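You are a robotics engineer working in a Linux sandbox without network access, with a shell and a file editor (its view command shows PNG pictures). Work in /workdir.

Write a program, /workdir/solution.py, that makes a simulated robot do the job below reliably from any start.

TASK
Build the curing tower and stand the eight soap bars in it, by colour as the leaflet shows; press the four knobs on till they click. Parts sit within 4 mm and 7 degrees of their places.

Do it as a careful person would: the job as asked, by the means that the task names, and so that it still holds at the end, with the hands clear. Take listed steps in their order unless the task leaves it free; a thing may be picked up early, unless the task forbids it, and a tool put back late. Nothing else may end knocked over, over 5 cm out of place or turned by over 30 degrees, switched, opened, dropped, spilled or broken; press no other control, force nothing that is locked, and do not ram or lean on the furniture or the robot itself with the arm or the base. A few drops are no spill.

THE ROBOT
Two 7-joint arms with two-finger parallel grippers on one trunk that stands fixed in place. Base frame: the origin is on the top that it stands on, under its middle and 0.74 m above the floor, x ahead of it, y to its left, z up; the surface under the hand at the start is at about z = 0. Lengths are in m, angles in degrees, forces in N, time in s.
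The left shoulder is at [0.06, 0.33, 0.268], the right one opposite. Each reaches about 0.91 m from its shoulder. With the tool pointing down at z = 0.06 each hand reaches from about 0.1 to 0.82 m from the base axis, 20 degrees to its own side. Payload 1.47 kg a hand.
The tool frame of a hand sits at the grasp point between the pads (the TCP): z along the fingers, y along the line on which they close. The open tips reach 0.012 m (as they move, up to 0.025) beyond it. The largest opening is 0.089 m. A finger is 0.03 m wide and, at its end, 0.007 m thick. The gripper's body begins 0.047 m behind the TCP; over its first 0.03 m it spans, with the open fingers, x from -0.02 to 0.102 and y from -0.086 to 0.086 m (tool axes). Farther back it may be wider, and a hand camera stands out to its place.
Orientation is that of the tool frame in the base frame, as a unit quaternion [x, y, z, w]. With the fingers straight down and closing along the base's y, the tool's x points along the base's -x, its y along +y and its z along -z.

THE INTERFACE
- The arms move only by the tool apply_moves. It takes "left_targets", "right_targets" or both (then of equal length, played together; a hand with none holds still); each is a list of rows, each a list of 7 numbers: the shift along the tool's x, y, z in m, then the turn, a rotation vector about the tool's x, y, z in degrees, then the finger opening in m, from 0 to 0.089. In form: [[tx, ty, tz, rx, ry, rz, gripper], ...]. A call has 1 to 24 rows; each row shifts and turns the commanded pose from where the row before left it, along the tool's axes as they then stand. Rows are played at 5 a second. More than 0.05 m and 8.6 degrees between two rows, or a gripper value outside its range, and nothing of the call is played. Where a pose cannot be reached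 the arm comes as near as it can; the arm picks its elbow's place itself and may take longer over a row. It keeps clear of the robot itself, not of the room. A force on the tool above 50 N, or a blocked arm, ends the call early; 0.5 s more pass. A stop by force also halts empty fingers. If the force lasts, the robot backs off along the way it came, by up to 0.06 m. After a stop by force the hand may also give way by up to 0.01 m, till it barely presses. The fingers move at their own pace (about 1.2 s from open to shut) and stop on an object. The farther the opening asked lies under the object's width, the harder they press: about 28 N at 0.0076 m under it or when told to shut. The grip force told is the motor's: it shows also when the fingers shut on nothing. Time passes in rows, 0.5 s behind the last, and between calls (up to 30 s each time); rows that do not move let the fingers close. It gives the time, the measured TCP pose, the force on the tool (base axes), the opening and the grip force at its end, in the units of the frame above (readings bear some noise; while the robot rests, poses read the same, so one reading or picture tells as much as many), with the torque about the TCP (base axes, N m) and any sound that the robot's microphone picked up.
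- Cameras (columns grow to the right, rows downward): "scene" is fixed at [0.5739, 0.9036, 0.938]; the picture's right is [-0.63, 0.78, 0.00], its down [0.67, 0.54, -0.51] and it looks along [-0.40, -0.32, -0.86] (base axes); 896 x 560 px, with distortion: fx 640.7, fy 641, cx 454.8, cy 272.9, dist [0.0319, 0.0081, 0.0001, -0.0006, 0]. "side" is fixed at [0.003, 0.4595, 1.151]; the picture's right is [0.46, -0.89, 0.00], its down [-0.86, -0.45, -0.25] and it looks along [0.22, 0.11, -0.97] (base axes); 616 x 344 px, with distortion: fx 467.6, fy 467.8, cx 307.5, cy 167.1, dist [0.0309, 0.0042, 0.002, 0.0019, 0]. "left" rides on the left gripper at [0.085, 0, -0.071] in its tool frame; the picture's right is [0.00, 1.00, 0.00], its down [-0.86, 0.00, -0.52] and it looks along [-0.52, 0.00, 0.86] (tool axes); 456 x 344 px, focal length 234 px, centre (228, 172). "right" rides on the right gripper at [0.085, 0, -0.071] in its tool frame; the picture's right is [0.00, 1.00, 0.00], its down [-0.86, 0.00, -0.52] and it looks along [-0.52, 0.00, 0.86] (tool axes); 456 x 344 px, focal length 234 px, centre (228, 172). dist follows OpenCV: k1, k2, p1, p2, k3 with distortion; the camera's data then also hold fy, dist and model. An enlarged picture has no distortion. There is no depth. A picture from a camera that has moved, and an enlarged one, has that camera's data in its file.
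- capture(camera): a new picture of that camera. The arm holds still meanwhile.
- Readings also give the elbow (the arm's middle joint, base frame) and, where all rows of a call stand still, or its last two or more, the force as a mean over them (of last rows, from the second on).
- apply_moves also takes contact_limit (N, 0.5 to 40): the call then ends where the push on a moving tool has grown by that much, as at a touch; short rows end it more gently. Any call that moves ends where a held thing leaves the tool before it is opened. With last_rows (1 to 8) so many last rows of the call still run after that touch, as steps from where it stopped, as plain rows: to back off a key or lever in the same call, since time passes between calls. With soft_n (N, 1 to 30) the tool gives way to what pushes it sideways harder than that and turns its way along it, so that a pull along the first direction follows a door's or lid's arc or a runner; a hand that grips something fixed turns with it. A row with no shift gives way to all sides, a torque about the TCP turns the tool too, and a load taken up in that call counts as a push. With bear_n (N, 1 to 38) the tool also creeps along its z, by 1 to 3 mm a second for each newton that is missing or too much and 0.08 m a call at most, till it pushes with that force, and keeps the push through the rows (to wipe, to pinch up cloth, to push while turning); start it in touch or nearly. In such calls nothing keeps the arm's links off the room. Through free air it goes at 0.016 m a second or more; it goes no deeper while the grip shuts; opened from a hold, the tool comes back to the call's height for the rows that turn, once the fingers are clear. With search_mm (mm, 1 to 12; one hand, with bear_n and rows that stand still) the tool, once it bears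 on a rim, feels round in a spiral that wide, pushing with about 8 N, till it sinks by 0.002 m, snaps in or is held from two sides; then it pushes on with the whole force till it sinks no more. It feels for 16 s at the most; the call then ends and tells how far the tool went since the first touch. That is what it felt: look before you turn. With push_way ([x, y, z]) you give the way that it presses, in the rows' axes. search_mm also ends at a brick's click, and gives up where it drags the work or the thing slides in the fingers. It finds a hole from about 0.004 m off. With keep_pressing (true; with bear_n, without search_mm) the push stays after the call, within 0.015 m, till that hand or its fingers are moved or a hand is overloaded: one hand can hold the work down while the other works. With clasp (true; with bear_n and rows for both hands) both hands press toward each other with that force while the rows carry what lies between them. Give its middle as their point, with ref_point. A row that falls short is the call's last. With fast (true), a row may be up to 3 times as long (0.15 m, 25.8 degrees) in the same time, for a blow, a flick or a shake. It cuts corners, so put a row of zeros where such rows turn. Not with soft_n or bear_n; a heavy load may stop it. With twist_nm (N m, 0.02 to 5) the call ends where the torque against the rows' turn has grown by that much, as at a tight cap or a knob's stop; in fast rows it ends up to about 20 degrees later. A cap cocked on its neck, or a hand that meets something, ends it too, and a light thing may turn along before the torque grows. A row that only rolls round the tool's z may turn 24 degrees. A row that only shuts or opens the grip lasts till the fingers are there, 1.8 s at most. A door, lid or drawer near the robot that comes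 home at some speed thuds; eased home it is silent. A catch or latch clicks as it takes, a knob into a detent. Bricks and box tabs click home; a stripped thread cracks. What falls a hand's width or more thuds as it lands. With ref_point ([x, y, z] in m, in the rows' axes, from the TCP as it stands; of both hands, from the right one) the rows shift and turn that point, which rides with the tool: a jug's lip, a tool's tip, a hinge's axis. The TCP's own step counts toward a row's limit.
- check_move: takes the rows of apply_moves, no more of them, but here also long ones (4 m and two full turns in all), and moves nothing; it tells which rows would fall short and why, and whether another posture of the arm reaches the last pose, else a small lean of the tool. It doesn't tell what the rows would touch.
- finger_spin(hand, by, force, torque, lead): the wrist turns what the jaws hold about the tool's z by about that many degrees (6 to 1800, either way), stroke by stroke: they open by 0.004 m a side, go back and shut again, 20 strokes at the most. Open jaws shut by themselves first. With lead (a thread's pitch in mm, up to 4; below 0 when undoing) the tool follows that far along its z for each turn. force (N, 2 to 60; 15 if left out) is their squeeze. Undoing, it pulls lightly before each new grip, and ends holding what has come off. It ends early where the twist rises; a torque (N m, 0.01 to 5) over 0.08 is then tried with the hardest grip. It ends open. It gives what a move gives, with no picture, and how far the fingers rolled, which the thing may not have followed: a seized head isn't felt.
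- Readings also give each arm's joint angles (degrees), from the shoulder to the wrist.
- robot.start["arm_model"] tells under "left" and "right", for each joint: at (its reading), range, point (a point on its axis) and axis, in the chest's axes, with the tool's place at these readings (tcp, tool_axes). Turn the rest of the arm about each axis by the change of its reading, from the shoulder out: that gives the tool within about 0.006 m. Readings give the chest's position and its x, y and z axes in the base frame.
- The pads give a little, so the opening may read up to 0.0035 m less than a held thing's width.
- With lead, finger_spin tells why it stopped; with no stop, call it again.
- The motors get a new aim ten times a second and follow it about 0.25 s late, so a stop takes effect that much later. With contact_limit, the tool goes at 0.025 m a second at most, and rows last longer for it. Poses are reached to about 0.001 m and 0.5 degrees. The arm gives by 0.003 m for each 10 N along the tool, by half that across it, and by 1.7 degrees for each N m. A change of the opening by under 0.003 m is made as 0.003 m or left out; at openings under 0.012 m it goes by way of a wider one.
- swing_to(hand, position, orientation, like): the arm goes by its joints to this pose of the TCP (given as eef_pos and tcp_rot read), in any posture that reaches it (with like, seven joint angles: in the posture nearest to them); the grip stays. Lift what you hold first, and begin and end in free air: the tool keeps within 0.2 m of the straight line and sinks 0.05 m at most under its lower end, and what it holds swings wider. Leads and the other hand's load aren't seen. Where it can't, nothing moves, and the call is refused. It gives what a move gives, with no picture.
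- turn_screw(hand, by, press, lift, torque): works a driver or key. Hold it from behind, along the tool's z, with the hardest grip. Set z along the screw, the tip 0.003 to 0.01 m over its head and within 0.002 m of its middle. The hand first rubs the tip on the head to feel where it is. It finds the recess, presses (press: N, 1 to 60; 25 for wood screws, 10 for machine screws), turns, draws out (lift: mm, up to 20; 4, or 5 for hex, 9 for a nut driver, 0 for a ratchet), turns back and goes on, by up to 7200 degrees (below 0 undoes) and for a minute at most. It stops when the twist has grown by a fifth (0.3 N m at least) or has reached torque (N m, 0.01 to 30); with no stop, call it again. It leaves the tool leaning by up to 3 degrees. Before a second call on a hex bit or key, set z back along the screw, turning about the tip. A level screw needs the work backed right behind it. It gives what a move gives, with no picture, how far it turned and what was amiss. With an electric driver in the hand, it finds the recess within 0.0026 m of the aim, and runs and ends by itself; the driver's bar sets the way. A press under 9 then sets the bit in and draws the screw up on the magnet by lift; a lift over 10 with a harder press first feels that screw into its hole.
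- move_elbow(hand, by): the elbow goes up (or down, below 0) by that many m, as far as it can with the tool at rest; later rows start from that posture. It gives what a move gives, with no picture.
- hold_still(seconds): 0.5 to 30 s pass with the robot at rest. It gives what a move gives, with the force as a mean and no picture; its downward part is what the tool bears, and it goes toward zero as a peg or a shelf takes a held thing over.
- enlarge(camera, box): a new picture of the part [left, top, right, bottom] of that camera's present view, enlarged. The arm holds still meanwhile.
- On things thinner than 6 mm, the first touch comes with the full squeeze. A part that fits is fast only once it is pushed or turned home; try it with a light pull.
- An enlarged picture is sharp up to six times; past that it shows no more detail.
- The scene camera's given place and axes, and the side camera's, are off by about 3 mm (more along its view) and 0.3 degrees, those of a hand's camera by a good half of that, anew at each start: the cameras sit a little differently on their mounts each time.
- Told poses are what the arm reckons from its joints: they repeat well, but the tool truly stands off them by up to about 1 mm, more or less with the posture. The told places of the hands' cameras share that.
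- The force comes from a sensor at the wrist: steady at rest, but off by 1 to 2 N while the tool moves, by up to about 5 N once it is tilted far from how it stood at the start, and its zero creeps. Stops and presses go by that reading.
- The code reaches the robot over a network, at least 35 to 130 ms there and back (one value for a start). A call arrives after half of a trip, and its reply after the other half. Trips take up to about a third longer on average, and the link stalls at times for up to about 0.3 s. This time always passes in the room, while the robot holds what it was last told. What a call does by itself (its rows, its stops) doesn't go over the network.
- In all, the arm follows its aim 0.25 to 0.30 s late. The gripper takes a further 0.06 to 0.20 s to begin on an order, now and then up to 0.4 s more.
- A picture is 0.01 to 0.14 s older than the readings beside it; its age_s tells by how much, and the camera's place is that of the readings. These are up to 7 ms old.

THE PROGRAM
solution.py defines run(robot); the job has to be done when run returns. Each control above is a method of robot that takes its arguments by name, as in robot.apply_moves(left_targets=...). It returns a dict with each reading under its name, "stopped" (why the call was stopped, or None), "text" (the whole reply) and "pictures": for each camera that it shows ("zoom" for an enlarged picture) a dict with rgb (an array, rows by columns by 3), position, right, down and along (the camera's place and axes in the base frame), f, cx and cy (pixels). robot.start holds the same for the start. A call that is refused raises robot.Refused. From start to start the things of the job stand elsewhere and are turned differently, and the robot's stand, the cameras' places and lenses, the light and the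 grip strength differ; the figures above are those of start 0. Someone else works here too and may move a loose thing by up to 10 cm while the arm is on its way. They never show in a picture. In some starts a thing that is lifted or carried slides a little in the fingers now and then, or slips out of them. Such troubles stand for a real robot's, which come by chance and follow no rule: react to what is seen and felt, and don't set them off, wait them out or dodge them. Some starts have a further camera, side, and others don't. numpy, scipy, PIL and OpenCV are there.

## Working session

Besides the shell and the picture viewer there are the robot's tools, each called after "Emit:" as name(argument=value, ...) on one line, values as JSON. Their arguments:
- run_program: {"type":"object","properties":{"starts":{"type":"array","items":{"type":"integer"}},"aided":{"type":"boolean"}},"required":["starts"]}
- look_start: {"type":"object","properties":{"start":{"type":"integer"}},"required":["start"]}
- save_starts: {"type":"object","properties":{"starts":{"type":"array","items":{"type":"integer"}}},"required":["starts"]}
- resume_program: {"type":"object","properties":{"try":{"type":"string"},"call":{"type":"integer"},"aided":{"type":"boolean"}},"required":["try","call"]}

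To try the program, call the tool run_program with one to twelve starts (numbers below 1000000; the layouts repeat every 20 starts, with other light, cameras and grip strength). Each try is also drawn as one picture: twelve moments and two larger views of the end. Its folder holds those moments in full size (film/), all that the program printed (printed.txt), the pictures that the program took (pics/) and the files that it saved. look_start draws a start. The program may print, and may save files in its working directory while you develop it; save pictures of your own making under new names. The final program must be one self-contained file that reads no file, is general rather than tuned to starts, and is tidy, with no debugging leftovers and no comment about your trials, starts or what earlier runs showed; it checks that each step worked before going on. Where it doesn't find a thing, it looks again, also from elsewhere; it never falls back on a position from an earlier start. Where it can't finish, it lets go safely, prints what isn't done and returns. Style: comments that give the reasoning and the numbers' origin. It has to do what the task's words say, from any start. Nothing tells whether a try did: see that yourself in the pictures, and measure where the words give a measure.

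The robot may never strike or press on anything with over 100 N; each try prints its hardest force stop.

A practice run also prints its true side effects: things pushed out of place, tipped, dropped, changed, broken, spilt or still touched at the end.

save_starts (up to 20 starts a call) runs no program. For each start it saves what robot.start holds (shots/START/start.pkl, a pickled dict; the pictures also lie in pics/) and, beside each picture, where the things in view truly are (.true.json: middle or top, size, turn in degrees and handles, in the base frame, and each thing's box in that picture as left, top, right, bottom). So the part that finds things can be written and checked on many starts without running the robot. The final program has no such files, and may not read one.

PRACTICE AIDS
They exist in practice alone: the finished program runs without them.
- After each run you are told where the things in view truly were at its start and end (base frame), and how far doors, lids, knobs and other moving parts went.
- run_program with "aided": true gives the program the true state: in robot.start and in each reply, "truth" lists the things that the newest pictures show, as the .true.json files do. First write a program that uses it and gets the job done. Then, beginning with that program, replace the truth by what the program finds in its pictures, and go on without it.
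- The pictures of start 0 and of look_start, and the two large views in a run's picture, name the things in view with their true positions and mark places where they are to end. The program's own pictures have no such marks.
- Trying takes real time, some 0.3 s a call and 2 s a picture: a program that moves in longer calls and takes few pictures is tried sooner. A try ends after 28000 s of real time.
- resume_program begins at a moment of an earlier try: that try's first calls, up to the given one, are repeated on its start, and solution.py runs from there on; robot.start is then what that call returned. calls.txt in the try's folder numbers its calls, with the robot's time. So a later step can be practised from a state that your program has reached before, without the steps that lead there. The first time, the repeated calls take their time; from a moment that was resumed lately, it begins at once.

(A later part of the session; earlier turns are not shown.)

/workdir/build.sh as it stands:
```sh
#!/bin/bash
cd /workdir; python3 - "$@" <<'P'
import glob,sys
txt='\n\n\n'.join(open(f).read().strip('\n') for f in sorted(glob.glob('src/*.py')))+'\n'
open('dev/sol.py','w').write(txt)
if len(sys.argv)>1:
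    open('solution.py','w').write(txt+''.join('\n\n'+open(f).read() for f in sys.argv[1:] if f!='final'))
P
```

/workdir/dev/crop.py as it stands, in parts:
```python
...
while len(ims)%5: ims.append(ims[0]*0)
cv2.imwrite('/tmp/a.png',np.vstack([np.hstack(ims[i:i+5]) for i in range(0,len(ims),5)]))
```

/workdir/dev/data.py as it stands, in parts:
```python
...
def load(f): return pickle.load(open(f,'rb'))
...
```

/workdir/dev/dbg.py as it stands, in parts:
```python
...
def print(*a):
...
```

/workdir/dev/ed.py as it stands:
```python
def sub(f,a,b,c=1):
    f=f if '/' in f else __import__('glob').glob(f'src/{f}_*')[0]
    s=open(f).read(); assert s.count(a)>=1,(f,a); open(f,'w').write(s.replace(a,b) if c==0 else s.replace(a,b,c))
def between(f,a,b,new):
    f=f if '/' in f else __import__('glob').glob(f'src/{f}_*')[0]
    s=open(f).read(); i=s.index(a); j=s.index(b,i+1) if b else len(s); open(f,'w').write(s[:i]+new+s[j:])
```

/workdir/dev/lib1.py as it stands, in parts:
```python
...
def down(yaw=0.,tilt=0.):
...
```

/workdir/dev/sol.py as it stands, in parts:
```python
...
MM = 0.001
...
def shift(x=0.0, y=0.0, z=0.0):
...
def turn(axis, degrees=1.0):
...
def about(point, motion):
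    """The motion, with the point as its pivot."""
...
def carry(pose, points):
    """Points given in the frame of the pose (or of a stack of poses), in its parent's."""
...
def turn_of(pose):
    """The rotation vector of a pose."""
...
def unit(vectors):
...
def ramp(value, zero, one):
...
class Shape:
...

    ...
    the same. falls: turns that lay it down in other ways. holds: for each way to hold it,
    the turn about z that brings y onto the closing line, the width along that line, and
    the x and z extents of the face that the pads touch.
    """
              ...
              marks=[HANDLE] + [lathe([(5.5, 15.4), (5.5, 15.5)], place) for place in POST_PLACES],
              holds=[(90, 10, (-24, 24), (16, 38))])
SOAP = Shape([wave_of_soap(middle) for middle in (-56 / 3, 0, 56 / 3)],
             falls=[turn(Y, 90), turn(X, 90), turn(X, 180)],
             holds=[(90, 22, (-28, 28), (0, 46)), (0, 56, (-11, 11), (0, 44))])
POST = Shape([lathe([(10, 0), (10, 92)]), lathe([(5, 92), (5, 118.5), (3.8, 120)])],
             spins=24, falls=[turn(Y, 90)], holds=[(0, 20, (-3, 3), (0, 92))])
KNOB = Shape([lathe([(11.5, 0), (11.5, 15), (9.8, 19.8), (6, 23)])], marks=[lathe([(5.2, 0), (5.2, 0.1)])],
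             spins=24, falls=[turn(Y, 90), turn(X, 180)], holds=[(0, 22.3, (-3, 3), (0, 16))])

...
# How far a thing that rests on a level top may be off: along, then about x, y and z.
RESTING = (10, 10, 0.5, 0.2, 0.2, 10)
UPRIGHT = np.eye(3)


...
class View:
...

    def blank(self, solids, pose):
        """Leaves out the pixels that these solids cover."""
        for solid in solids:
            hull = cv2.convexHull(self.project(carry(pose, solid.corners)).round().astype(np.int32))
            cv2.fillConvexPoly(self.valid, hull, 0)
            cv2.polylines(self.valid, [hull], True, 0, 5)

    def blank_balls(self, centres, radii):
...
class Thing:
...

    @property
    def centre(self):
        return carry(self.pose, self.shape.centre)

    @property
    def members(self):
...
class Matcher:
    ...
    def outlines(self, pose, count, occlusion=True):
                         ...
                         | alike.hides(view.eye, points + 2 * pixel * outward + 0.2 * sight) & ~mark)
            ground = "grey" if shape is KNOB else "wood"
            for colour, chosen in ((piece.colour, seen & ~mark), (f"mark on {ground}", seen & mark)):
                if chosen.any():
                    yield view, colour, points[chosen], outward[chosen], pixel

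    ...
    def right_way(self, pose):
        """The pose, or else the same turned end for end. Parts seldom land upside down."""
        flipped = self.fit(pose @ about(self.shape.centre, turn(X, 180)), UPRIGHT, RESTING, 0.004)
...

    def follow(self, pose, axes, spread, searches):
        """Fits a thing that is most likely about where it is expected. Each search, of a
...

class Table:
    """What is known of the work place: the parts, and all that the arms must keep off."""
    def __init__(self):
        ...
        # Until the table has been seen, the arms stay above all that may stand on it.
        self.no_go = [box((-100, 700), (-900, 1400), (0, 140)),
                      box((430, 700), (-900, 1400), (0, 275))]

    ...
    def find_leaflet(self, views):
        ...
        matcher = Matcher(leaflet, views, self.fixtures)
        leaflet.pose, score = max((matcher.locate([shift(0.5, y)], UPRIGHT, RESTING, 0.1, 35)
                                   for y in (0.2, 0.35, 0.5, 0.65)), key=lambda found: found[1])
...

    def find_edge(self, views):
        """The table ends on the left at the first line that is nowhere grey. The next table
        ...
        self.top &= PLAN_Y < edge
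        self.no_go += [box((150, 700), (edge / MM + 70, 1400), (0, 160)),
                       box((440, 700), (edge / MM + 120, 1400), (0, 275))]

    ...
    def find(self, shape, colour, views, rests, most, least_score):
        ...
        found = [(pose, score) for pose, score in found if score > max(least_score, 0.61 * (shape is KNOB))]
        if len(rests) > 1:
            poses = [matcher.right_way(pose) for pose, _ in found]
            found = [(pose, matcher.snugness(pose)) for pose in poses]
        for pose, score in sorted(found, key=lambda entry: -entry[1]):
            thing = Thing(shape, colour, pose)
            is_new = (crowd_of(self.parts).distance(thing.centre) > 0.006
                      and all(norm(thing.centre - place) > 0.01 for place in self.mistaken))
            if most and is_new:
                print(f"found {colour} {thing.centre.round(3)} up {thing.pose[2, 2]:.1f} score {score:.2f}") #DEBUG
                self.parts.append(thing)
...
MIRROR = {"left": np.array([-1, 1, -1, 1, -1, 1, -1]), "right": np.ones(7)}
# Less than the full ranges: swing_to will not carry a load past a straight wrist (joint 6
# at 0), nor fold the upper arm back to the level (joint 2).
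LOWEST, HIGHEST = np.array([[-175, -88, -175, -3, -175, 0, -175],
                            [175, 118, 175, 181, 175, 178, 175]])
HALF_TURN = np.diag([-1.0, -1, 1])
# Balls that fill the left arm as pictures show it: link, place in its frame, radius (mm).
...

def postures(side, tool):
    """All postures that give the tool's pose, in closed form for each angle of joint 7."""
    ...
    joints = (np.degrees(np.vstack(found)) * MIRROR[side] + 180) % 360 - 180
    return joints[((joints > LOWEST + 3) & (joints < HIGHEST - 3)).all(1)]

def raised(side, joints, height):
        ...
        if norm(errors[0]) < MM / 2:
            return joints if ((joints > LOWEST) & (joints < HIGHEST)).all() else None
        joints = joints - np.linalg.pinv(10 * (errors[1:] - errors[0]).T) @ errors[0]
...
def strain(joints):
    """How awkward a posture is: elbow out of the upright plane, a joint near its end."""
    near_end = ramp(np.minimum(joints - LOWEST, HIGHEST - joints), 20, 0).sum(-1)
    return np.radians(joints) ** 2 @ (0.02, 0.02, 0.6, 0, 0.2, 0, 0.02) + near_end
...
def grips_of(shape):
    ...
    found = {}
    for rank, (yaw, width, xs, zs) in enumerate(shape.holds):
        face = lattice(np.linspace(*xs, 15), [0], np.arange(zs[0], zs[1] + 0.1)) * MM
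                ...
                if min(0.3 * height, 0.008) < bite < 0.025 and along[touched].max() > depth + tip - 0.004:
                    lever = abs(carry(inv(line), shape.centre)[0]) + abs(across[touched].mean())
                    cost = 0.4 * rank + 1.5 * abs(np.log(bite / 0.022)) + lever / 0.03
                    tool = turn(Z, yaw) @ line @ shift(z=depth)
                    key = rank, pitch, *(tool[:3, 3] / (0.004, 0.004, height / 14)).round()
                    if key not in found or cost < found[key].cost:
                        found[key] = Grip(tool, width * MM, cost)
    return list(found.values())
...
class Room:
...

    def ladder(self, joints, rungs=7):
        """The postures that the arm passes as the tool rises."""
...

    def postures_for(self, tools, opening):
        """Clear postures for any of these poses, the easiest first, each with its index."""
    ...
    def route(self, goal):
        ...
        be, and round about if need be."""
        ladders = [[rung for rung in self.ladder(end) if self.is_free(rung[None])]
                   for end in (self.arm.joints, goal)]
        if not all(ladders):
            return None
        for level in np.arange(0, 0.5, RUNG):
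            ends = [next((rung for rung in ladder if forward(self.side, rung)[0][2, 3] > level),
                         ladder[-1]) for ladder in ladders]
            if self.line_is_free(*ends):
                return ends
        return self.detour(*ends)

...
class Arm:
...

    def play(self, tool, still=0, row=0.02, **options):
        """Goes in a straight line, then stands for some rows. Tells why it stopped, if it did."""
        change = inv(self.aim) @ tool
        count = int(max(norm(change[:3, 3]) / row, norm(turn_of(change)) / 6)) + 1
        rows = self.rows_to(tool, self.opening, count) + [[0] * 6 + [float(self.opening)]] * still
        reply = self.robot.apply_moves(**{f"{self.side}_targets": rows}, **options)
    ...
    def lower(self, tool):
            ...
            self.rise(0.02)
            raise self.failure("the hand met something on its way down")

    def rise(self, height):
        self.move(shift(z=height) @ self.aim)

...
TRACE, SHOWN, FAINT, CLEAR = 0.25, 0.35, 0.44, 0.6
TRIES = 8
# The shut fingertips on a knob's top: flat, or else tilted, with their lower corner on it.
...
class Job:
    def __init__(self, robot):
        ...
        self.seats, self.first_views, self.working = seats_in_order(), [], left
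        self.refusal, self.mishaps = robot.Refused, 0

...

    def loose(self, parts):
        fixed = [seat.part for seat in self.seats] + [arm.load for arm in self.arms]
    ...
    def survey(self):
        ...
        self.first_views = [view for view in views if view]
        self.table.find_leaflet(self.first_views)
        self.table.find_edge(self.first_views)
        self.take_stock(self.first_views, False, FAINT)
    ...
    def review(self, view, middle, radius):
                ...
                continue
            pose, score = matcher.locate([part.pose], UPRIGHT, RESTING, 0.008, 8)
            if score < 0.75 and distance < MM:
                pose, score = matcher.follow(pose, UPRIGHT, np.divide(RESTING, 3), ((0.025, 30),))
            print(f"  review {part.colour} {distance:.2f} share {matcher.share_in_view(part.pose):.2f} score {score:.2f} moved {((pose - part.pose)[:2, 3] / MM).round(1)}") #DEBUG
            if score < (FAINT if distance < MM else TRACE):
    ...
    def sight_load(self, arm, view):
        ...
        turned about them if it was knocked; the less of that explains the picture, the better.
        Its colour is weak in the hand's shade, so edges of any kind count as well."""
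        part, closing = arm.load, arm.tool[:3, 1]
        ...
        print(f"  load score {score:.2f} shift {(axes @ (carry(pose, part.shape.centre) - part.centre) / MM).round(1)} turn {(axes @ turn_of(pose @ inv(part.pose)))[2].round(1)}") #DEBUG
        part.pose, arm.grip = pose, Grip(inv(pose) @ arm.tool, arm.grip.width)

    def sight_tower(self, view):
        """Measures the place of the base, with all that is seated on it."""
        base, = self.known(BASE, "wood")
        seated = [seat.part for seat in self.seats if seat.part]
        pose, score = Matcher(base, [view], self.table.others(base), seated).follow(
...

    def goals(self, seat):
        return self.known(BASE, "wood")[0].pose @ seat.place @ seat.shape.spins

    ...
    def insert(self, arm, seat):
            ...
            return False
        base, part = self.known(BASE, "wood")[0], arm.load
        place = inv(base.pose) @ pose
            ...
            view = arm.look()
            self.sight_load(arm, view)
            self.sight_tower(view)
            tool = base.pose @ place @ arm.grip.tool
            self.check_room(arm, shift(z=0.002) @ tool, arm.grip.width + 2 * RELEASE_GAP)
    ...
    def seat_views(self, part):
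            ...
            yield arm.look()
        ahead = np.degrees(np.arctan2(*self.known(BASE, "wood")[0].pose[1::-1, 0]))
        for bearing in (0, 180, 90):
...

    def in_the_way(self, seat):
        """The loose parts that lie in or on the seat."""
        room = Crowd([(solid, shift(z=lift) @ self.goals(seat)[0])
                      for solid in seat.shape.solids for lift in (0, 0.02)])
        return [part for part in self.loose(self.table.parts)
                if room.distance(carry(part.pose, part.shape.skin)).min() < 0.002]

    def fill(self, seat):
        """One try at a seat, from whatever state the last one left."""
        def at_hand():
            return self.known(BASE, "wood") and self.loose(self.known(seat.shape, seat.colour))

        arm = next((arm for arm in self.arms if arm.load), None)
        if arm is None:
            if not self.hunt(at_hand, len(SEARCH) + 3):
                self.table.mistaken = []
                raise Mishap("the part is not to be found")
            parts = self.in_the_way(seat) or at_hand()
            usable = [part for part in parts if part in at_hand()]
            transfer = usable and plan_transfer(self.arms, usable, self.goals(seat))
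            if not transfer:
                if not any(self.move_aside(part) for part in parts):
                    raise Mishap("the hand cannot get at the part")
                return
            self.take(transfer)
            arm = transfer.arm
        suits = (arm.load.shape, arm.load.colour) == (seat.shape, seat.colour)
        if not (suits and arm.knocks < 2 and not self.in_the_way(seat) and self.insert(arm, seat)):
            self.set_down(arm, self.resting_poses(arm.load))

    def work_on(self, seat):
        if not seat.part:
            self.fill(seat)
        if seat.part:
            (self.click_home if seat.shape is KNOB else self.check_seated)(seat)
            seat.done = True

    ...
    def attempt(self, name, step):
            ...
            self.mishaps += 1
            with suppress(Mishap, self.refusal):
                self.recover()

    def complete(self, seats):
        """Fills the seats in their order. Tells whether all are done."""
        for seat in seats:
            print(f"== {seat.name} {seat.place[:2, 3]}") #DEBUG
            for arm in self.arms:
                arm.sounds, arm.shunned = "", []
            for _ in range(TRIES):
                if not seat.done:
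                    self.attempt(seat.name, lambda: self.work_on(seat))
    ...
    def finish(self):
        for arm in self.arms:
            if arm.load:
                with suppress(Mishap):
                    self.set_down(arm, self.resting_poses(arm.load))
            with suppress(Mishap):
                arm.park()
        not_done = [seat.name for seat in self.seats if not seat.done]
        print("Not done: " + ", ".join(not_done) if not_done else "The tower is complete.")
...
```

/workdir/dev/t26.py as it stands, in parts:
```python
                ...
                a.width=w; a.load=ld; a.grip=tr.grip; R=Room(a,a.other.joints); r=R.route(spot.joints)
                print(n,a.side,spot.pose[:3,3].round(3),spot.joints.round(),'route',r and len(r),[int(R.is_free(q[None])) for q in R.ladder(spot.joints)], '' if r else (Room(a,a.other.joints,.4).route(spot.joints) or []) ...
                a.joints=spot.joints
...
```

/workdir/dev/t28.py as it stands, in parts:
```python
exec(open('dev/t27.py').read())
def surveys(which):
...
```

```bash
cd /workdir; export OMP_NUM_THREADS=1; cp -r src /tmp/src_023; cat > /tmp/e.py <<'E'
exec(open('dev/ed.py').read())
# ---- shapes: holds by a frame; a third hold for bars
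sub('c','''    the turn about z that brings y onto the closing line, the width along that line, and
    the x and z extents of the face that the pads touch.''','''    a frame whose y is the closing line, the width along that line, and the x and z extents
    of the face that the pads touch.''')
sub('c','holds=[(90, 10, (-24, 24), (16, 38))])','holds=[(turn(Z, 90), 10, (-24, 24), (16, 38))])')
sub('c','holds=[(90, 22, (-28, 28), (0, 46)), (0, 56, (-11, 11), (0, 44))])','''holds=[(turn(Z, 90), 22, (-28, 28), (0, 46)), (shift(), 56, (-11, 11), (0, 44)),
                    (shift(z=0.024) @ turn(X, 90), 48, (-11, 11), (-28, 28))])''')
sub('c','holds=[(0, 20, (-3, 3), (0, 92))])','holds=[(shift(), 20, (-3, 3), (0, 92))])')
sub('c','holds=[(0, 22.3, (-3, 3), (0, 16))])','holds=[(shift(), 22.3, (-3, 3), (0, 16))])')
sub('g','for rank, (yaw, width, xs, zs) in enumerate(shape.holds):','for rank, (frame, width, xs, zs) in enumerate(shape.holds):')
sub('g','lever = abs(carry(inv(line), shape.centre)[0])','lever = abs(carry(inv(frame @ line), shape.centre)[0])')
sub('g','''                    tool = turn(Z, yaw) @ line @ shift(z=depth)
                    key = rank, pitch, *(tool[:3, 3] / (0.004, 0.004, height / 14)).round()
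                    if key not in found or cost < found[key].cost:
                        found[key] = Grip(tool, width * MM, cost)''','''                    tool = line @ shift(z=depth)
                    key = rank, pitch, *(tool[:3, 3] / (0.004, 0.004, height / 14)).round()
                    if key not in found or cost < found[key].cost:
                        found[key] = Grip(frame @ tool, width * MM, cost)''')
# ---- vision
sub('d','''    def blank(self, solids, pose):
        """Leaves out the pixels that these solids cover."""
        for solid in solids:
            hull = cv2.convexHull(self.project(carry(pose, solid.corners)).round().astype(np.int32))
            cv2.fillConvexPoly(self.valid, hull, 0)
            cv2.polylines(self.valid, [hull], True, 0, 5)
''','''    def covered(self, members):
        """The pixels that these solids, each with its pose, cover or nearly cover."""
        cover = np.zeros(self.light.shape, np.uint8)
        for solid, pose in members:
            hull = cv2.convexHull(self.project(carry(pose, solid.corners)).round().astype(np.int32))
            cv2.fillConvexPoly(cover, hull, 1)
            cv2.polylines(cover, [hull], True, 1, 5)
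        return cover > 0

    def blank(self, solids, pose):
        self.valid[self.covered((solid, pose) for solid in solids)] = 0
''')
sub('d','''            ground = "grey" if shape is KNOB else "wood"
            for colour, chosen in ((piece.colour, seen & ~mark), (f"mark on {ground}", seen & mark)):''','''            ground = "grey" if shape is KNOB else "wood"
            # White is known by its step from the table's grey; off the table, any edge counts.
            body = "any" if shape is KNOB and centre[2] > 0.02 else piece.colour
            for colour, chosen in ((body, seen & ~mark), (f"mark on {ground}", seen & mark)):''')
sub('d','''RESTING = (10, 10, 0.5, 0.2, 0.2, 10)
''','''RESTING = (10, 10, 0.5, 0.2, 0.2, 10)
ANYHOW = (8, 8, 8, 15, 15, 15)
''')
sub('d','''    def follow(self, pose, axes, spread, searches):''','''    def tumble(self, centre):
        """The best pose and its score, for a thing about there that may lie any way at all."""
        ups = Rotation.from_rotvec(lattice(span(180, 24), span(180, 24), [0]), degrees=True)
        spins = [0] if self.shape.round else range(0, 180, 26)
        guesses = [shift(*centre) @ turn(up) @ turn(Z, spin) @ shift(*-self.shape.centre)
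                   for up in ups.as_rotvec(degrees=True)[ups.magnitude() < 1.7] for spin in spins]
        guesses.sort(key=lambda pose: -self.scores(pose, slack=0.004, count=40)[0])
        poses = [self.fit(pose @ about(self.shape.centre, turn(X, flip)), UPRIGHT, ANYHOW, 0.008)
                 for pose in guesses[:4] for flip in (0, 180)]
        pose = self.fit(max(poses, key=self.snugness), UPRIGHT, ANYHOW, 0.004)
        return pose, self.scores(pose)[0]

    def follow(self, pose, axes, spread, searches):''')
sub('d','''        ups = Rotation.from_rotvec(lattice(span(180, 24), span(180, 24), [0]), degrees=True)
        spins = [0] if self.shape.round else range(0, 180, 26)
        guesses = [shift(*centre) @ turn(up) @ turn(Z, spin) @ shift(*-self.shape.centre)
                   for up in ups.as_rotvec(degrees=True)[ups.magnitude() < 1.7] for spin in spins]
''','''        step = np.degrees(0.016 / self.shape.radius)
        leans = lattice(span(100, step), span(100, step), [0])
        guesses = [shift(*centre) @ turn(lean) @ turn(Z, spin) @ shift(*-self.shape.centre)
                   for lean in leans[norm(leans, axis=1) < 100]
                   for spin in np.arange(0, 1 if self.shape.round else 180, step)]
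''')
sub('d','''        """The pose, or else the same turned end for end. Parts seldom land upside down."""''','''        """The pose, or else the same turned end for end. Parts seldom land upside down."""''')
# ---- table
sub('e','''class Table:''','''def stray_patches(thing, views, known):
    """Points where the lines of sight meet, from different views, to patches of the thing's
    colour that no known thing accounts for. Those seen in most views come first."""
    lines = []
    for view in views:
        alike = view.covered(member for other in known if other.colour == thing.colour
                             for member in other.members)
        like = view.likeness(thing.colour) > 0.5
        if thing.colour == "white":
            like = (view.likeness("grey") > 0.5) & view.covered(
                member for other in known if other.colour == "wood" for member in other.members)
        like = cv2.morphologyEx(np.uint8(like & ~alike & (view.valid > 0)), cv2.MORPH_OPEN, np.ones((5, 5)))
        *_, sizes, middles = cv2.connectedComponentsWithStats(like)
        for middle in middles[1:][sizes[1:, cv2.CC_STAT_AREA] > 80]:
            lines.append((view, unit(view.pose[:3, :3] @ np.append(middle - view.middle, view.focal))))
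    points = []
    for (view, way), (other, its_way) in itertools.combinations(lines, 2):
        lengths = np.linalg.lstsq(np.c_[way, -its_way], other.eye - view.eye, rcond=None)[0]
        ends = np.array([view.eye + lengths[0] * way, other.eye + lengths[1] * its_way])
        if norm(ends[0] - ends[1]) < 0.4 * thing.shape.radius and 0 < ends[0, 2] < 0.2 and min(lengths) > 0.1:
            points.append(ends.mean(0))
    while points:
        groups = [[other for other in points if norm(other - point) < 0.02] for point in points]
        middle = np.mean(max(groups, key=len), 0)
        points = [point for point in points if norm(point - middle) > 0.025]
        yield middle


class Table:''')
sub('e','''        self.no_go = [box((-100, 700), (-900, 1400), (0, 140)),
                      box((430, 700), (-900, 1400), (0, 275))]''','''        self.no_go = [box((430, 700), (-900, 1400), (0, 275)), box((-100, 700), (-900, 1400), (0, 140))]''')
between('e','''        leaflet.pose, score = max(''','''    def find_edge''','''        guesses = lattice((0.46, 0.52), np.arange(0.15, 0.7, 0.09))
        leaflet.pose, score = max((matcher.locate([shift(*place)], UPRIGHT, RESTING, 0.05, 22)
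                                   for place in guesses), key=lambda found: found[1])
        if score > 0.55:
            self.fixtures.append(leaflet)
            right_end = carry(leaflet.pose, -0.21 * Y)[1] / MM
            self.no_go[:1] = [box((480, 700), (-900, right_end), (0, 200)),
                              box((490, 700), (-900, right_end - 150), (0, 275))]
        return score > 0.55

''')
sub('e','''        self.no_go += [box((150, 700), (edge / MM + 70, 1400), (0, 160)),
                       box((440, 700), (edge / MM + 120, 1400), (0, 275))]''','''        self.no_go[-1:] = [box((150, 700), (edge / MM + 70, 1400), (0, 160)),
                           box((440, 700), (edge / MM + 120, 1400), (0, 275))]''')
sub('e','''        if len(rests) > 1:
            poses = [matcher.right_way(pose) for pose, _ in found]
            found = [(pose, matcher.snugness(pose)) for pose in poses]
''','''        if len(rests) > 1:
            # It may have fallen onto something, though the table is the likelier place.
            poses = [matcher.right_way(pose) for pose, _ in found]
            found = [(pose, matcher.snugness(pose) + 0.03) for pose in poses]
            for centre in itertools.islice(stray_patches(thing, views, self.others()), most + 2):
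                pose, score = matcher.tumble(centre)
                if score > least_score:
                    found.append((pose, matcher.snugness(pose)))
''')
# ---- body
between('f','# Less than the full ranges','HALF_TURN','''# Less than the full ranges: swing_to will not carry a load past a straight wrist (joint 6
# at 0), nor bring the upper arm down to the level (joint 2) or roll it over (joint 3).
LOWEST, HIGHEST = np.array([[-175, -88, -120, -3, -175, 0, -175],
                            [175, 88, 120, 181, 175, 178, 175]])
''')
sub('f','return joints[((joints > LOWEST + 3) & (joints < HIGHEST - 3)).all(1)]','return joints[leeway(joints).min(1) > 3]')
sub('f','''            return joints if ((joints > LOWEST) & (joints < HIGHEST)).all() else None''','''            return joints''')
sub('f','''def postures(side, tool):''','''def leeway(joints):
    return np.minimum(joints - LOWEST, HIGHEST - joints)


def postures(side, tool):''')
sub('f','near_end = ramp(np.minimum(joints - LOWEST, HIGHEST - joints), 20, 0).sum(-1)','near_end = ramp(leeway(joints), 20, 0).sum(-1)')
between('g','    def ladder(self','    def postures_for','''    def ladder(self, joints, rungs, least_leeway=2):
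        """The postures that the arm passes as the tool rises."""
        ladder = [joints]
        for _ in range(rungs):
            higher = raised(self.side, ladder[-1], RUNG)
            if higher is None or leeway(higher).min() < least_leeway:
                break
            ladder.append(higher)
        return np.array(ladder)

''')
sub('g','''        ladders = [[rung for rung in self.ladder(end) if self.is_free(rung[None])]
                   for end in (self.arm.joints, goal)]
''','''        # The arm rises by rows, for which it has the joints' full ranges.
        ladders = [[rung for rung in ladder if self.is_free(rung[None])]
                   for ladder in (self.ladder(self.arm.joints, 10, -15), self.ladder(goal, 10))]
''')
sub('g','''            if self.line_is_free(*ends):
                return ends
        return self.detour(*ends)''','''            if self.line_is_free(*ends):
                return ends
        return self.detour(*[ladder[:5][-1] for ladder in ladders])''')
sub('g','for level in np.arange(0, 0.5, RUNG):','for level in np.arange(0, 0.45, RUNG):')
# ---- arm
sub('h','''    def play(self, tool, still=0, row=0.02, **options):''','''    def play(self, tool, still=0, **options):''')
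sub('h','''        count = int(max(norm(change[:3, 3]) / row, norm(turn_of(change)) / 6)) + 1
''','''        count = min(int(max(norm(change[:3, 3]) / 0.02, norm(turn_of(change)) / 6)) + 1, 24)
''')
sub('h','''            raise self.failure("the hand met something on its way down")
''','''            raise self.failure("the hand met something on its way down")
        if norm((self.tool - tool)[:3, 3]) > 0.004:
            raise self.failure("the arm did not get down")
''')
# ---- job
sub('i','''        self.table.find_leaflet(self.first_views)
''','''        if not self.table.find_leaflet(self.first_views):
            views = [arm.look_from(camera_poses((0.42, y, 0), 0.45, span(170, 20))) for y in (0.2, 0.6)]
            self.table.find_leaflet(self.first_views + [view for view in views if view])
''')
sub('i','''            pose, score = matcher.locate([part.pose], UPRIGHT, RESTING, 0.008, 8)
            if score < 0.75 and distance < MM:
                pose, score = matcher.follow(pose, UPRIGHT, np.divide(RESTING, 3), ((0.025, 30),))
''','''            searches = [(0.008, 8), (0.025, 30)] if distance < MM else [(0.008, 8)]
            pose, score = matcher.follow(part.pose, UPRIGHT, (1.5, 1.5, 0.2, 0.1, 0.1, 3), searches)
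''')
sub('i','''        part.pose, arm.grip = pose, Grip(inv(pose) @ arm.tool, arm.grip.width)
''','''        part.pose, arm.grip = pose, Grip(inv(pose) @ arm.tool, arm.grip.width)
        return score > CLEAR
''')
sub('i','''        Its colour is weak in the hand's shade, so edges of any kind count as well."""''','''        Its colour is weak in the hand's shade, so edges of any kind count as well. Tells
        whether it was made out."""''')
between('i','    def sight_tower','    def goals','''    def tower_matcher(self, views):
        seated = [seat.part for seat in self.seats if seat.part]
        return Matcher(self.base, views, self.table.others(self.base), seated)

    def put_tower(self, pose):
        motion = pose @ inv(self.base.pose)
        for part in [self.base] + [seat.part for seat in self.seats if seat.part]:
            part.pose = motion @ part.pose

    def sight_tower(self, view):
        """Measures the place of the base, with all that is seated on it. A close view shows
        too little of it to move it far; that is left to views from on high."""
        matcher, spread = self.tower_matcher([view]), (2, 2, 0.5, 0.05, 0.05, 0.7)
        pose, score = matcher.follow(self.base.pose, UPRIGHT, spread, [(0.008, 3)])
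        print(f"  tower score {score:.2f} shift {((pose - self.base.pose)[:3, 3] / MM).round(1)} turn {turn_of(pose @ inv(self.base.pose))[2]:.2f}") #DEBUG
        if not self.tower_is_sure and score < 0.75:
            if score < FAINT or matcher.locate([pose], UPRIGHT, RESTING, 0.1, 30)[1] > score + 0.15:
                self.find_tower()
                raise Mishap("the tower had to be looked at from on high")
        if score > SHOWN:
            self.put_tower(pose)

    def find_tower(self):
        """Looks for the base as far off as someone may have moved it."""
        views = [self.working.look_from(camera_poses(self.base.centre, 0.42, bearing + span(80, 20),
                                                     (12, 28), above=20)) for bearing in (90, -90)]
        matcher = self.tower_matcher([view for view in views if view])
        pose, score = matcher.follow(self.base.pose, UPRIGHT, RESTING, [])
        for offset in lattice(span(0.08, 0.08), span(0.08, 0.08)):
            other, its_score = matcher.locate([shift(*offset) @ self.base.pose], UPRIGHT, RESTING, 0.045, 45)
            if its_score > score + 0.05:
                pose, score = other, its_score
        print(f"  FIND TOWER score {score:.2f} shift {((pose - self.base.pose)[:3, 3] / MM).round(1)} turn {turn_of(pose @ inv(self.base.pose))[2]:.2f}") #DEBUG
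        if score < FAINT:
            raise Mishap("the tower is not to be seen")
        self.put_tower(pose)
        self.tower_is_sure = True

''')
sub('i','''    def loose(self, parts):''','''    @property
    def base(self):
        return self.known(BASE, "wood")[0]

    def loose(self, parts):''')
sub('i','return self.known(BASE, "wood")[0].pose @ seat.place','return self.base.pose @ seat.place')
sub('i','base, part = self.known(BASE, "wood")[0], arm.load','base, part = self.base, arm.load')
sub('i','*self.known(BASE, "wood")[0].pose[1::-1, 0]','*self.base.pose[1::-1, 0]')
sub('i','''        base, = self.known(BASE, "wood")
        seat = next''','''        base = self.base
        seat = next''')
sub('i','self.refusal, self.mishaps = robot.Refused, 0','self.refusal, self.mishaps, self.tower_is_sure = robot.Refused, 0, False')
sub('i','''                arm.sounds, arm.shunned = "", []
''','''                arm.sounds, arm.shunned = "", []
            self.tower_is_sure = False
''')
sub('i','''            self.sight_load(arm, view)
            self.sight_tower(view)
''','''            if not self.sight_load(arm, view):
                arm.knocks += 1
                raise Mishap("the part does not sit in the hand as it should")
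            self.sight_tower(view)
''')
between('i','    def in_the_way','    def work_on','''    def in_the_way(self, seat):
        """The loose parts that lie in or on the seat."""
        room = Crowd([(solid, shift(z=lift) @ self.goals(seat)[0])
                      for solid in seat.shape.solids for lift in (0, 0.02)])
        return [part for part in self.loose(self.table.parts)
                if room.distance(carry(part.pose, part.shape.skin)).min() < 0.002]

    def fill(self, seat):
        """One try at a seat, from whatever state the last one left."""
        def at_hand():
            return self.known(BASE, "wood") and self.loose(self.known(seat.shape, seat.colour))

        arm = next((arm for arm in self.arms if arm.load), None)
        if arm is None:
            if not self.hunt(at_hand, len(SEARCH) + 3):
                self.table.mistaken = []
                raise Mishap("the part is not to be found")
            # Whatever has fallen onto the tower goes first.
            tower = crowd_of([Thing(TOWER, "wood", self.base.pose)])
            strays = [part for part in self.loose(self.table.parts) if tower.distance(part.centre) < 0.005]
            for parts in (self.in_the_way(seat), strays, at_hand()):
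                usable = [part for part in parts if part in at_hand()]
                transfer = usable and plan_transfer(self.arms, usable, self.goals(seat))
                if transfer:
                    break
                if any(self.move_aside(part) for part in parts):
                    return
            else:
                raise Mishap("the hand cannot get at the part")
            self.take(transfer)
            arm = transfer.arm
        suits = (arm.load.shape, arm.load.colour) == (seat.shape, seat.colour)
        if not (suits and arm.knocks < 2 and not self.in_the_way(seat) and self.insert(arm, seat)):
            self.set_down(arm, self.resting_poses(arm.load))

''')
sub('i','TRIES = 8','TRIES = 12')
sub('i','''            if arm.load:
                with suppress(Mishap):
                    self.set_down(arm, self.resting_poses(arm.load))
            with suppress(Mishap):
                arm.park()
''','''            with suppress(Mishap, self.refusal):
                if arm.load:
                    self.set_down(arm, self.resting_poses(arm.load))
            with suppress(Mishap, self.refusal):
                if arm.load:
                    # With no way to a free place, it goes straight down onto what is there.
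                    arm.feel(shift(z=-arm.tool[2, 3]) @ arm.aim)
                    self.let_go(arm)
            with suppress(Mishap, self.refusal):
                arm.park()
''')
E
python /tmp/e.py; ./build.sh; sed -i 's/R.ladder(spot.joints)/R.ladder(spot.joints,7)/' dev/t26.py; cat dev/t14.py; cat dev/scn1.py; cat dev/t22.py
```

```text
exec(open('dev/fake.py').read())
for n in map(int,sys.argv[1:]):
    W=table_of(n); A=arms_of(W); base=[t for t in W.parts if t.shape is BASE][0]; seated=[]; line=f'{n}:'; T0=time.time()
    for seat in seats_in_order():
        parts=[p for p in W.parts if p.shape is seat.shape and p.colour==seat.colour and p not in seated]
        if not parts: line+=f' {seat.name[:2]}-none'; continue
        t0=time.time(); goals=base.pose@seat.place@seat.shape.spins; tr=plan_transfer(A,parts,goals); dt=time.time()-t0
        note=''
        if tr is None: part=parts[0]; note=f'FAIL{[tuple(p.pose[:2,3].round(3).tolist()) for p in parts]}->{goals[0,:2,3].round(3).tolist()}'
        else:
            part=tr.part; a=tr.arm; a.other.joints=PARKED[a.other.side]; tl=angle((tr.put.pose@tr.grip.tool)[:3,2],-Z)
            note+=('R' if a.side=='right' else '')+(f't{tl:.0f}' if tl>1 else '')+('L' if tr.grip.width>.05 else '')
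            st=max(strain(tr.take.joints),strain(tr.put.joints)); note+=f's{st:.1f}' if st>1.5 else ''
            t0=time.time()
            for spot,w,ld in((tr.take,tr.grip.width+.012,None),(tr.put,tr.grip.width,part)):
                a.width=w; a.load=ld; a.grip=tr.grip; r=Room(a,a.other.joints).route(spot.joints)
                note+='!noroute' if r is None else f'v{len(r)-2}' if len(r)>2 else ''
                a.joints=spot.joints
            a.load=None; d2=time.time()-t0; note+=f'[r{d2:.0f}s]' if d2>3 else ''
        note+=f'[{dt:.0f}s]' if dt>3 else ''
        if note: line+=f' {seat.name[:2]}:{note}'
        part.pose=goals[0]; seated.append(part)
    print(line,f'| {time.time()-T0:.0f}s asked {A[0].asked+A[1].asked}',flush=True)
def _build(self):
    self.attempt('survey',self.survey)
    self.seats=[s for s in self.seats if s.shape is POST][:1]+[s for s in self.seats if s.shape is KNOB][:1]
    self.missing=lambda: Counter({(KNOB,'white'):4})-Counter((p.shape,p.colour) for p in self.table.parts)
    knob=max(self.known(KNOB,'white'),key=lambda k:k.centre[0] if k.centre[0]<.41 else 0)
    for want in (0,-1):
        for poses in self.spread_out(turn(Y,70) if want==0 else turn(X,180),KNOB):
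            if 1:
                t=plan_transfer(self.arms,[knob],poses)
                if t:
                    def go(): self.take(t); self.set_down(t.arm,[poses])
                    self.attempt('flip',go); break
        print('flipped',want,knob.centre.round(3),knob in self.table.parts)
        a=self.arms[0]; a.open(OPEN)
        for b,d in ((0,.33),(120,.33),(240,.33),(150,.16)): a.look_from(camera_poses(knob.centre,d,b+span(60,20),(10,25)))
        p=self.arms[0].robot.enlarge(camera='left',box=[190,143,266,200])
Job.build=_build
# fallen parts: can the planner bring them home?
exec(open('dev/fake.py').read())
def job_of(n):
    J=Job.__new__(Job); J.table=table_of(n); J.arms=arms_of(J.table); J.seats=seats_in_order(); return J
def setup(n,k,rest,seed):
    J=job_of(n); W=J.table; rng=np.random.default_rng(seed)
    for s in J.seats[:k]:
        c=J.loose(J.known(s.shape,s.colour))
        if c: s.part=c[0]; c[0].pose=J.goals(s)[0]
    seat=J.seats[k]; c=J.loose(J.known(seat.shape,seat.colour)); part=c[rng.integers(len(c))]
    for o in c:
        if o is not part: o.colour='x'
    R=Room(J.arms[0]); R.solids=W.obstacles(part); p0=part.centre
    for i in range(500):
        P=shift(*(p0[:2]+rng.normal(0,.03+i*1e-4,2)))@turn(Z,rng.uniform(0,360))@part.shape.rests[rest]
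        pts=carry(P,part.shape.skin); pts=pts[pts[:,2]>.006]
        if R.distance(pts).min()>.002: break
    part.pose=P; return J,seat,part
def solve(J,seat,part):
    line=''
    for step in range(4):
        t0=time.time(); tr=plan_transfer(J.arms,[part],J.goals(seat))
        if tr: return line+f' HOME({tr.arm.side[0]} {time.time()-t0:.0f}s)'
        line+=f' no({time.time()-t0:.0f}s)'; t0=time.time()
        for poses in J.resting_poses(part,part.pose[2,2]-.5):
            tr=plan_transfer(J.arms,[part],poses)
            if tr: part.pose=part.shape.settled(tr.put.pose); line+=f' aside up={part.pose[2,2]:.0f}({time.time()-t0:.0f}s)'; break
        else: return line+f' STUCK({time.time()-t0:.0f}s)'
    return line+' LOOP'
if __name__=='__main__':
    k,rest=int(sys.argv[1]),int(sys.argv[2])
    for n in map(int,sys.argv[3:]):
        J,seat,part=setup(n,k,rest,n); print(n,seat.name,part.centre.round(3),part.pose[:3,2].round(1),solve(J,seat,part),flush=True)
```

```bash
cd /workdir; export OMP_NUM_THREADS=1; (python dev/t14.py $(seq 20 29) > /tmp/o1 2>&1 & python dev/t14.py $(seq 30 39) > /tmp/o2 2>&1; wait); cat /tmp/o1 /tmp/o2 | cut -c1-330
```

```text
20: pu:[6s] pu:t15 po:[5s] po:t15[5s] kn:[4s] kn:t8s2.7[7s] kn:t23[8s] pi:L pi:L ye:t15L | 51s asked 0
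21: pu:t15 gr:t15 gr:t15 pu:t30 po:t8 kn:t8 ye:L pi:L pi:L ye:t15 | 23s asked 0
22: gr:t15 gr:t15 pu:t15 po:t15 po:t8 kn:t8 kn:t15[15s] pi:L pi:L ye:t15 | 35s asked 0
23: pu:t15 gr:t15 gr:t15 po:t15 kn:t8 kn:t8 pi:L pi:L ye:t15 | 17s asked 0
24: gr:t15 pu:t15 po:t8 kn:t15s2.0[18s] kn:t23s2.0[5s] pi:L pi:L ye:t15 | 41s asked 0
25: pu:t15 gr:t15 po:t15 kn:t8 kn:Rt8s2.0[11s] kn:t30s1.5 pi:L pi:Ls1.7 ye:t15s2.0[8s] | 41s asked 0
26: pu:t15 gr:t15 gr:t15 pu:t45s1.9 po:t8[6s] po:t8 sh:s1.6 kn:t8 kn:t23[7s] pi:t15L pi:L | 33s asked 0
27: pu:t15 gr:t15 gr:t15 pu:t15 po:t15 po:t8 sh:s1.7 kn:t8 kn:t8 pi:L pi:t15L ye:t30 | 25s asked 0
28: pu:t15 gr:t15 gr:t15 pu:t15 po:t8 kn:t8 kn:t23[9s] pi:L pi:t15L | 35s asked 0
29: gr:t15 pu:t15 po:t8 kn:t8 kn:t8s2.1[10s] kn:t30s2.3[8s] ye:L pi:L pi:L ye:t15 | 36s asked 0
30: pu:t15[7s] gr:t15 gr:t15 pu:t30[3s] po:t8[5s] kn:t8[5s] kn:t8s2.0 pi:L pi:L | 45s asked 0
31: pu:t15 gr:t15 gr:t15 pu:s1.8 po:t15[5s] kn:t8 kn:t15[11s] kn-none pi:L pi:L | 34s asked 0
32: pu:t15 gr:t15 gr:t15 pu:t30 po:t15[5s] sh:s1.7 kn:t8 kn:t8 kn:t23s2.0[6s] pi:t15L pi:L | 29s asked 0
33: pu:t15 gr:t15 gr:t15 pu:t15 po:t8 kn:t8[5s] kn:t15[13s] kn:t8!noroute!noroute ye:t15L pi:L pi:L ye:L | 35s asked 0
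34: pu:t15 po:t15[6s] kn:t15s1.6[25s] kn:t15 kn:t23s2.1 pi:L pi:L ye:L | 55s asked 0
35: pu:t15 gr:t15 pu:t15s1.7 po:t15 po:Rt15v1[15s] po:Rv1 po:R kn:t8 kn:t23[5s] pi:L pi:L ye:t30 | 42s asked 0
36: gr:t15 gr:t15 pu:t15 po:t15 kn:t8v2 kn:t8s2.3[12s] pi:L pi:L ye:s1.6 | 34s asked 0
37: pu:t15 gr:t15 gr:t15 pu:t15 po:t15[3s] sh:s1.7 kn:t8 kn:t23s2.1 pi:t15L pi:L | 26s asked 0
38: kn:t22s1.8[15s] kn:t30[14s] kn:FAIL[(0.064, 0.439)]->[0.018, 0.538][8s] pi:L pi:L | 52s asked 0
39: gr:t15 gr:t15 pu:t15 po:t15 kn:t8 kn:t8 kn:t23 kn-none pi:L pi:L | 18s asked 0
```

```bash
cd /workdir; export OMP_NUM_THREADS=1; grep -n -A28 'to be looked at' runs/023_start43*/dbg.txt | grep -v review | cut -c1-90 | head -24; cat > /tmp/x.py <<'E'
exec(open('dev/t27.py').read())
V=[lv('023_start43',n) for n in (68,69,70)]
v,W,a=state('023_start43',68)
print([(o['name'],(o['centre']*1000).round(),o['tilt']) for o in V[0].d['truth'] if 'pink' in o['name'] or 'yellow' in o['name']])
print([(p.colour,(p.centre*1000).round()) for p in W.parts if p.colour in('pink','yellow')])
for c in ('pink','yellow'):
    t=time.time(); th=Thing(SOAP,c); m=Matcher(th,V,W.others())
    for ce in stray_patches(th,V,W.others()):
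        p,s=m.tumble(ce); print(c,ce*1000,carry(p,SOAP.centre)*1000,p[2,:3],s,m.snugness(p),time.time()-t)
n=len(W.parts); W.parts=[p for p in W.parts if not(p.colour=='yellow' and p.centre[2]>.1)]
W.find(SOAP,'pink',V,SOAP.rests,1,.44);W.find(SOAP,'yellow',V,SOAP.rests,1,.44)
ims=[]
for v in V:
    c=v.project(W.parts[-1].centre).astype(int); ims.append(draw(v,W.parts[-2:],4,W.others(),[c[0]-60,c[1]-50,c[0]+60,c[1]+50]))
cv2.imwrite('/tmp/a.png',np.hstack(ims))
E
python /tmp/x.py
```

```text
294:pink bar: the part was set down, to be looked at and taken anew
295-  [v66 t=781 cpu=120]
296-  [v67 t=785 cpu=120]
297-  [v68 t=798 cpu=128]
298-found pink [0.028 0.621 0.028] up 0.0 score 0.01
299-  take left at [0.29  0.73  0.024] width 0.056 tool [ 0.  0. 42.] tilt 0
300-  [v69 t=812 cpu=136]
302-  [v70 t=826 cpu=137] TRUE [ 0.7  0.2 -0.4] tilt 0
303-  load score 1.58 shift [ 0.  -0.1 -0. ] turn -1.0
304-  tower score 0.92 shift [-0.7 -0.8 -0.2] turn -0.13
305-  [v71 t=830 cpu=137] TRUE [-0.1  0.8  0.5] tilt 1
306-  load score 1.61 shift [0.  0.1 0. ] turn -0.6
307-  tower score 0.74 shift [-0.1 -0.6 -0. ] turn 0.03
308-  touch at [-0.1 -0.1  0.7]
309-  [v72 t=844 cpu=139]
310-  tower score 0.60 shift [ 0.8  1.6 -0. ] turn -0.09
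311-  seated score 0.71 0.74 off [-0.1 -0.6 -0. ] [ 0.5  0.1 -0. ]
312-== pink bar [0.024 0.   ]
313-  take left at [0.028 0.621 0.028] width 0.022 tool [ 0. 32. 41.] tilt 30
314-  REFUSED [-28.0, -61.0, -20.0, 169.0, -42.0, 68.0, -81.0] [-67.0, -55.0, -33.0, 181.0
315-  REFUSED [-47.0, -58.0, -27.0, 175.0, -56.0, 55.0, -92.0] [-67.0, -55.0, -33.0, 181.0
316-  REFUSED [-57.0, -56.0, -30.0, 178.0, -63.0, 48.0, -97.0] [-67.0, -55.0, -33.0, 181.0
317-  REFUSED [-62.0, -56.0, -32.0, 179.0, -67.0, 45.0, -100.0] [-67.0, -55.0, -33.0, 181.
318-pink bar: a swing was refused: it found no way there; nothing movedTraceback (most recent call last):
  File "/tmp/x.py", line 4, in <module>
    print([(o['name'],(o['centre']*1000).round(),o['tilt']) for o in V[0].d['truth'] if 'pink' in o['name'] or 'yellow' in o['name']])
                      ^^^^^^^^^^^^^^^^^^^^^^^^
AttributeError: 'list' object has no attribute 'round'. Did you mean: 'count'?
```

```bash
cd /workdir; export OMP_NUM_THREADS=1; sed -i "s/(68,69,70)/(66,67,68)/; s/(o\['centre'\]\*1000).round()/(np.array(o['centre'])*1000).round()/" /tmp/x.py; python /tmp/x.py
```

```text
[('yellow soap bar', array([ 39., 630.,  11.]), 90), ('pink soap bar', array([290., 730.,  24.]), 0), ('pink soap bar', array([ 30., 625.,  33.]), 90), ('yellow soap bar', array([258., 580.,  24.]), 0)]
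[('yellow', array([258., 580.,  24.])), ('yellow', array([217., 330., 137.])), ('pink', array([290., 730.,  24.]))]
pink [ 29.56 624.92  37.04] [ 30.66 625.49  33.59] [-1.   -0.    0.03] 0.7590223345263251 0.11026674067975228 3.751063346862793
yellow [ 22.14 769.36 191.57] [ 23.62 772.57 191.37] [-1.    0.05 -0.02] 0.0612081368756009 -0.1355850357237159 3.21874737739563
yellow [-19.88 662.64 170.54] [-22.23 663.48 169.83] [-0.92  0.3  -0.24] 0.035977219659958364 -0.1243169103533639 6.22309422492981
yellow [-47.35 646.11 153.84] [-48.11 643.83 151.41] [-0.13 -0.99 -0.  ] 0.1007235462942337 -0.11959742662469902 9.17519760131836
yellow [ 51.96 637.8    7.6 ] [ 45.83 634.71  -4.65] [-0.39  0.91  0.18] 0.5437165713701092 0.019007583058021065 11.992062330245972
yellow [-221.75  533.22   16.71] [-223.8   534.86   17.9 ] [-0.72 -0.57  0.39] 0.09369177100751103 -0.11795907302135139 14.856992244720459
yellow [-254.69  501.48   43.69] [-252.16  501.34   40.97] [-0.68 -0.63  0.37] 0.07971057535135838 -0.07280938997000083 17.284403800964355
yellow [  7.66 605.17 175.88] [  8.75 604.37 176.73] [ 0.95 -0.24 -0.22] 0.10563576554452907 -0.11096255801144697 20.979811191558838
yellow [-46.84 576.76 157.56] [-44.6  575.42 158.9 ] [-0.16 -0.99  0.03] 0.06111925494832969 -0.13114320122954012 23.760783910751343
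found pink [0.03 0.62 0.03] up 0.0 score 0.11
found yellow [0.04 0.63 0.01] up -0.0 score 0.09
```

View /tmp/a.png

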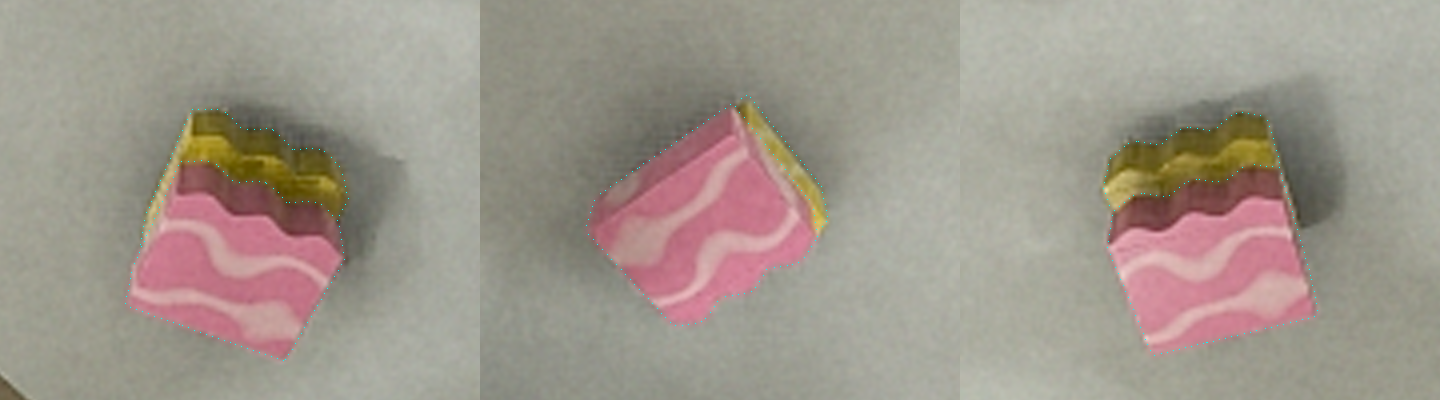

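```bash
cd /workdir; export OMP_NUM_THREADS=1; cat > /tmp/e.py <<'E'
exec(open('dev/ed.py').read())
sub('e','def stray_patches(thing, views, known):','def stray_patches(thing, views, known, top):')
sub('e','''            lines.append((view, unit(view.pose[:3, :3] @ np.append(middle - view.middle, view.focal))))
''','''            way = unit(view.pose[:3, :3] @ np.append(middle - view.middle, view.focal))
            # The floor beyond the table is of a dull yellow.
            behind = view.eye + way * (view.eye[2] - 0.02) / max(-way[2], 0.1)
            if sample(np.float32(top), cell_of(behind[None])) > 0.5:
                lines.append((view, way))
''')
sub('e','stray_patches(thing, views, self.others())','stray_patches(thing, views, self.others(), self.top)')
E
python /tmp/e.py; ./build.sh; sed -i 's/stray_patches(th,V,W.others())/stray_patches(th,V,W.others(),W.top)/' /tmp/x.py; python /tmp/x.py | tail -7; ./build.sh dev/dbg.py
```

```text
[('yellow soap bar', array([ 39., 630.,  11.]), 90), ('pink soap bar', array([290., 730.,  24.]), 0), ('pink soap bar', array([ 30., 625.,  33.]), 90), ('yellow soap bar', array([258., 580.,  24.]), 0)]
[('yellow', array([258., 580.,  24.])), ('yellow', array([217., 330., 137.])), ('pink', array([290., 730.,  24.]))]
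pink [ 29.56 624.92  37.04] [ 30.66 625.49  33.59] [-1.   -0.    0.03] 0.7590223345263251 0.11026674067975228 2.946868419647217
yellow [ 51.96 637.8    7.6 ] [ 45.83 634.71  -4.65] [-0.39  0.91  0.18] 0.5437165713701092 0.019007583058021065 2.726707696914673
found pink [0.03 0.62 0.03] up 0.0 score 0.11
found yellow [0.04 0.63 0.01] up -0.0 score 0.09
```

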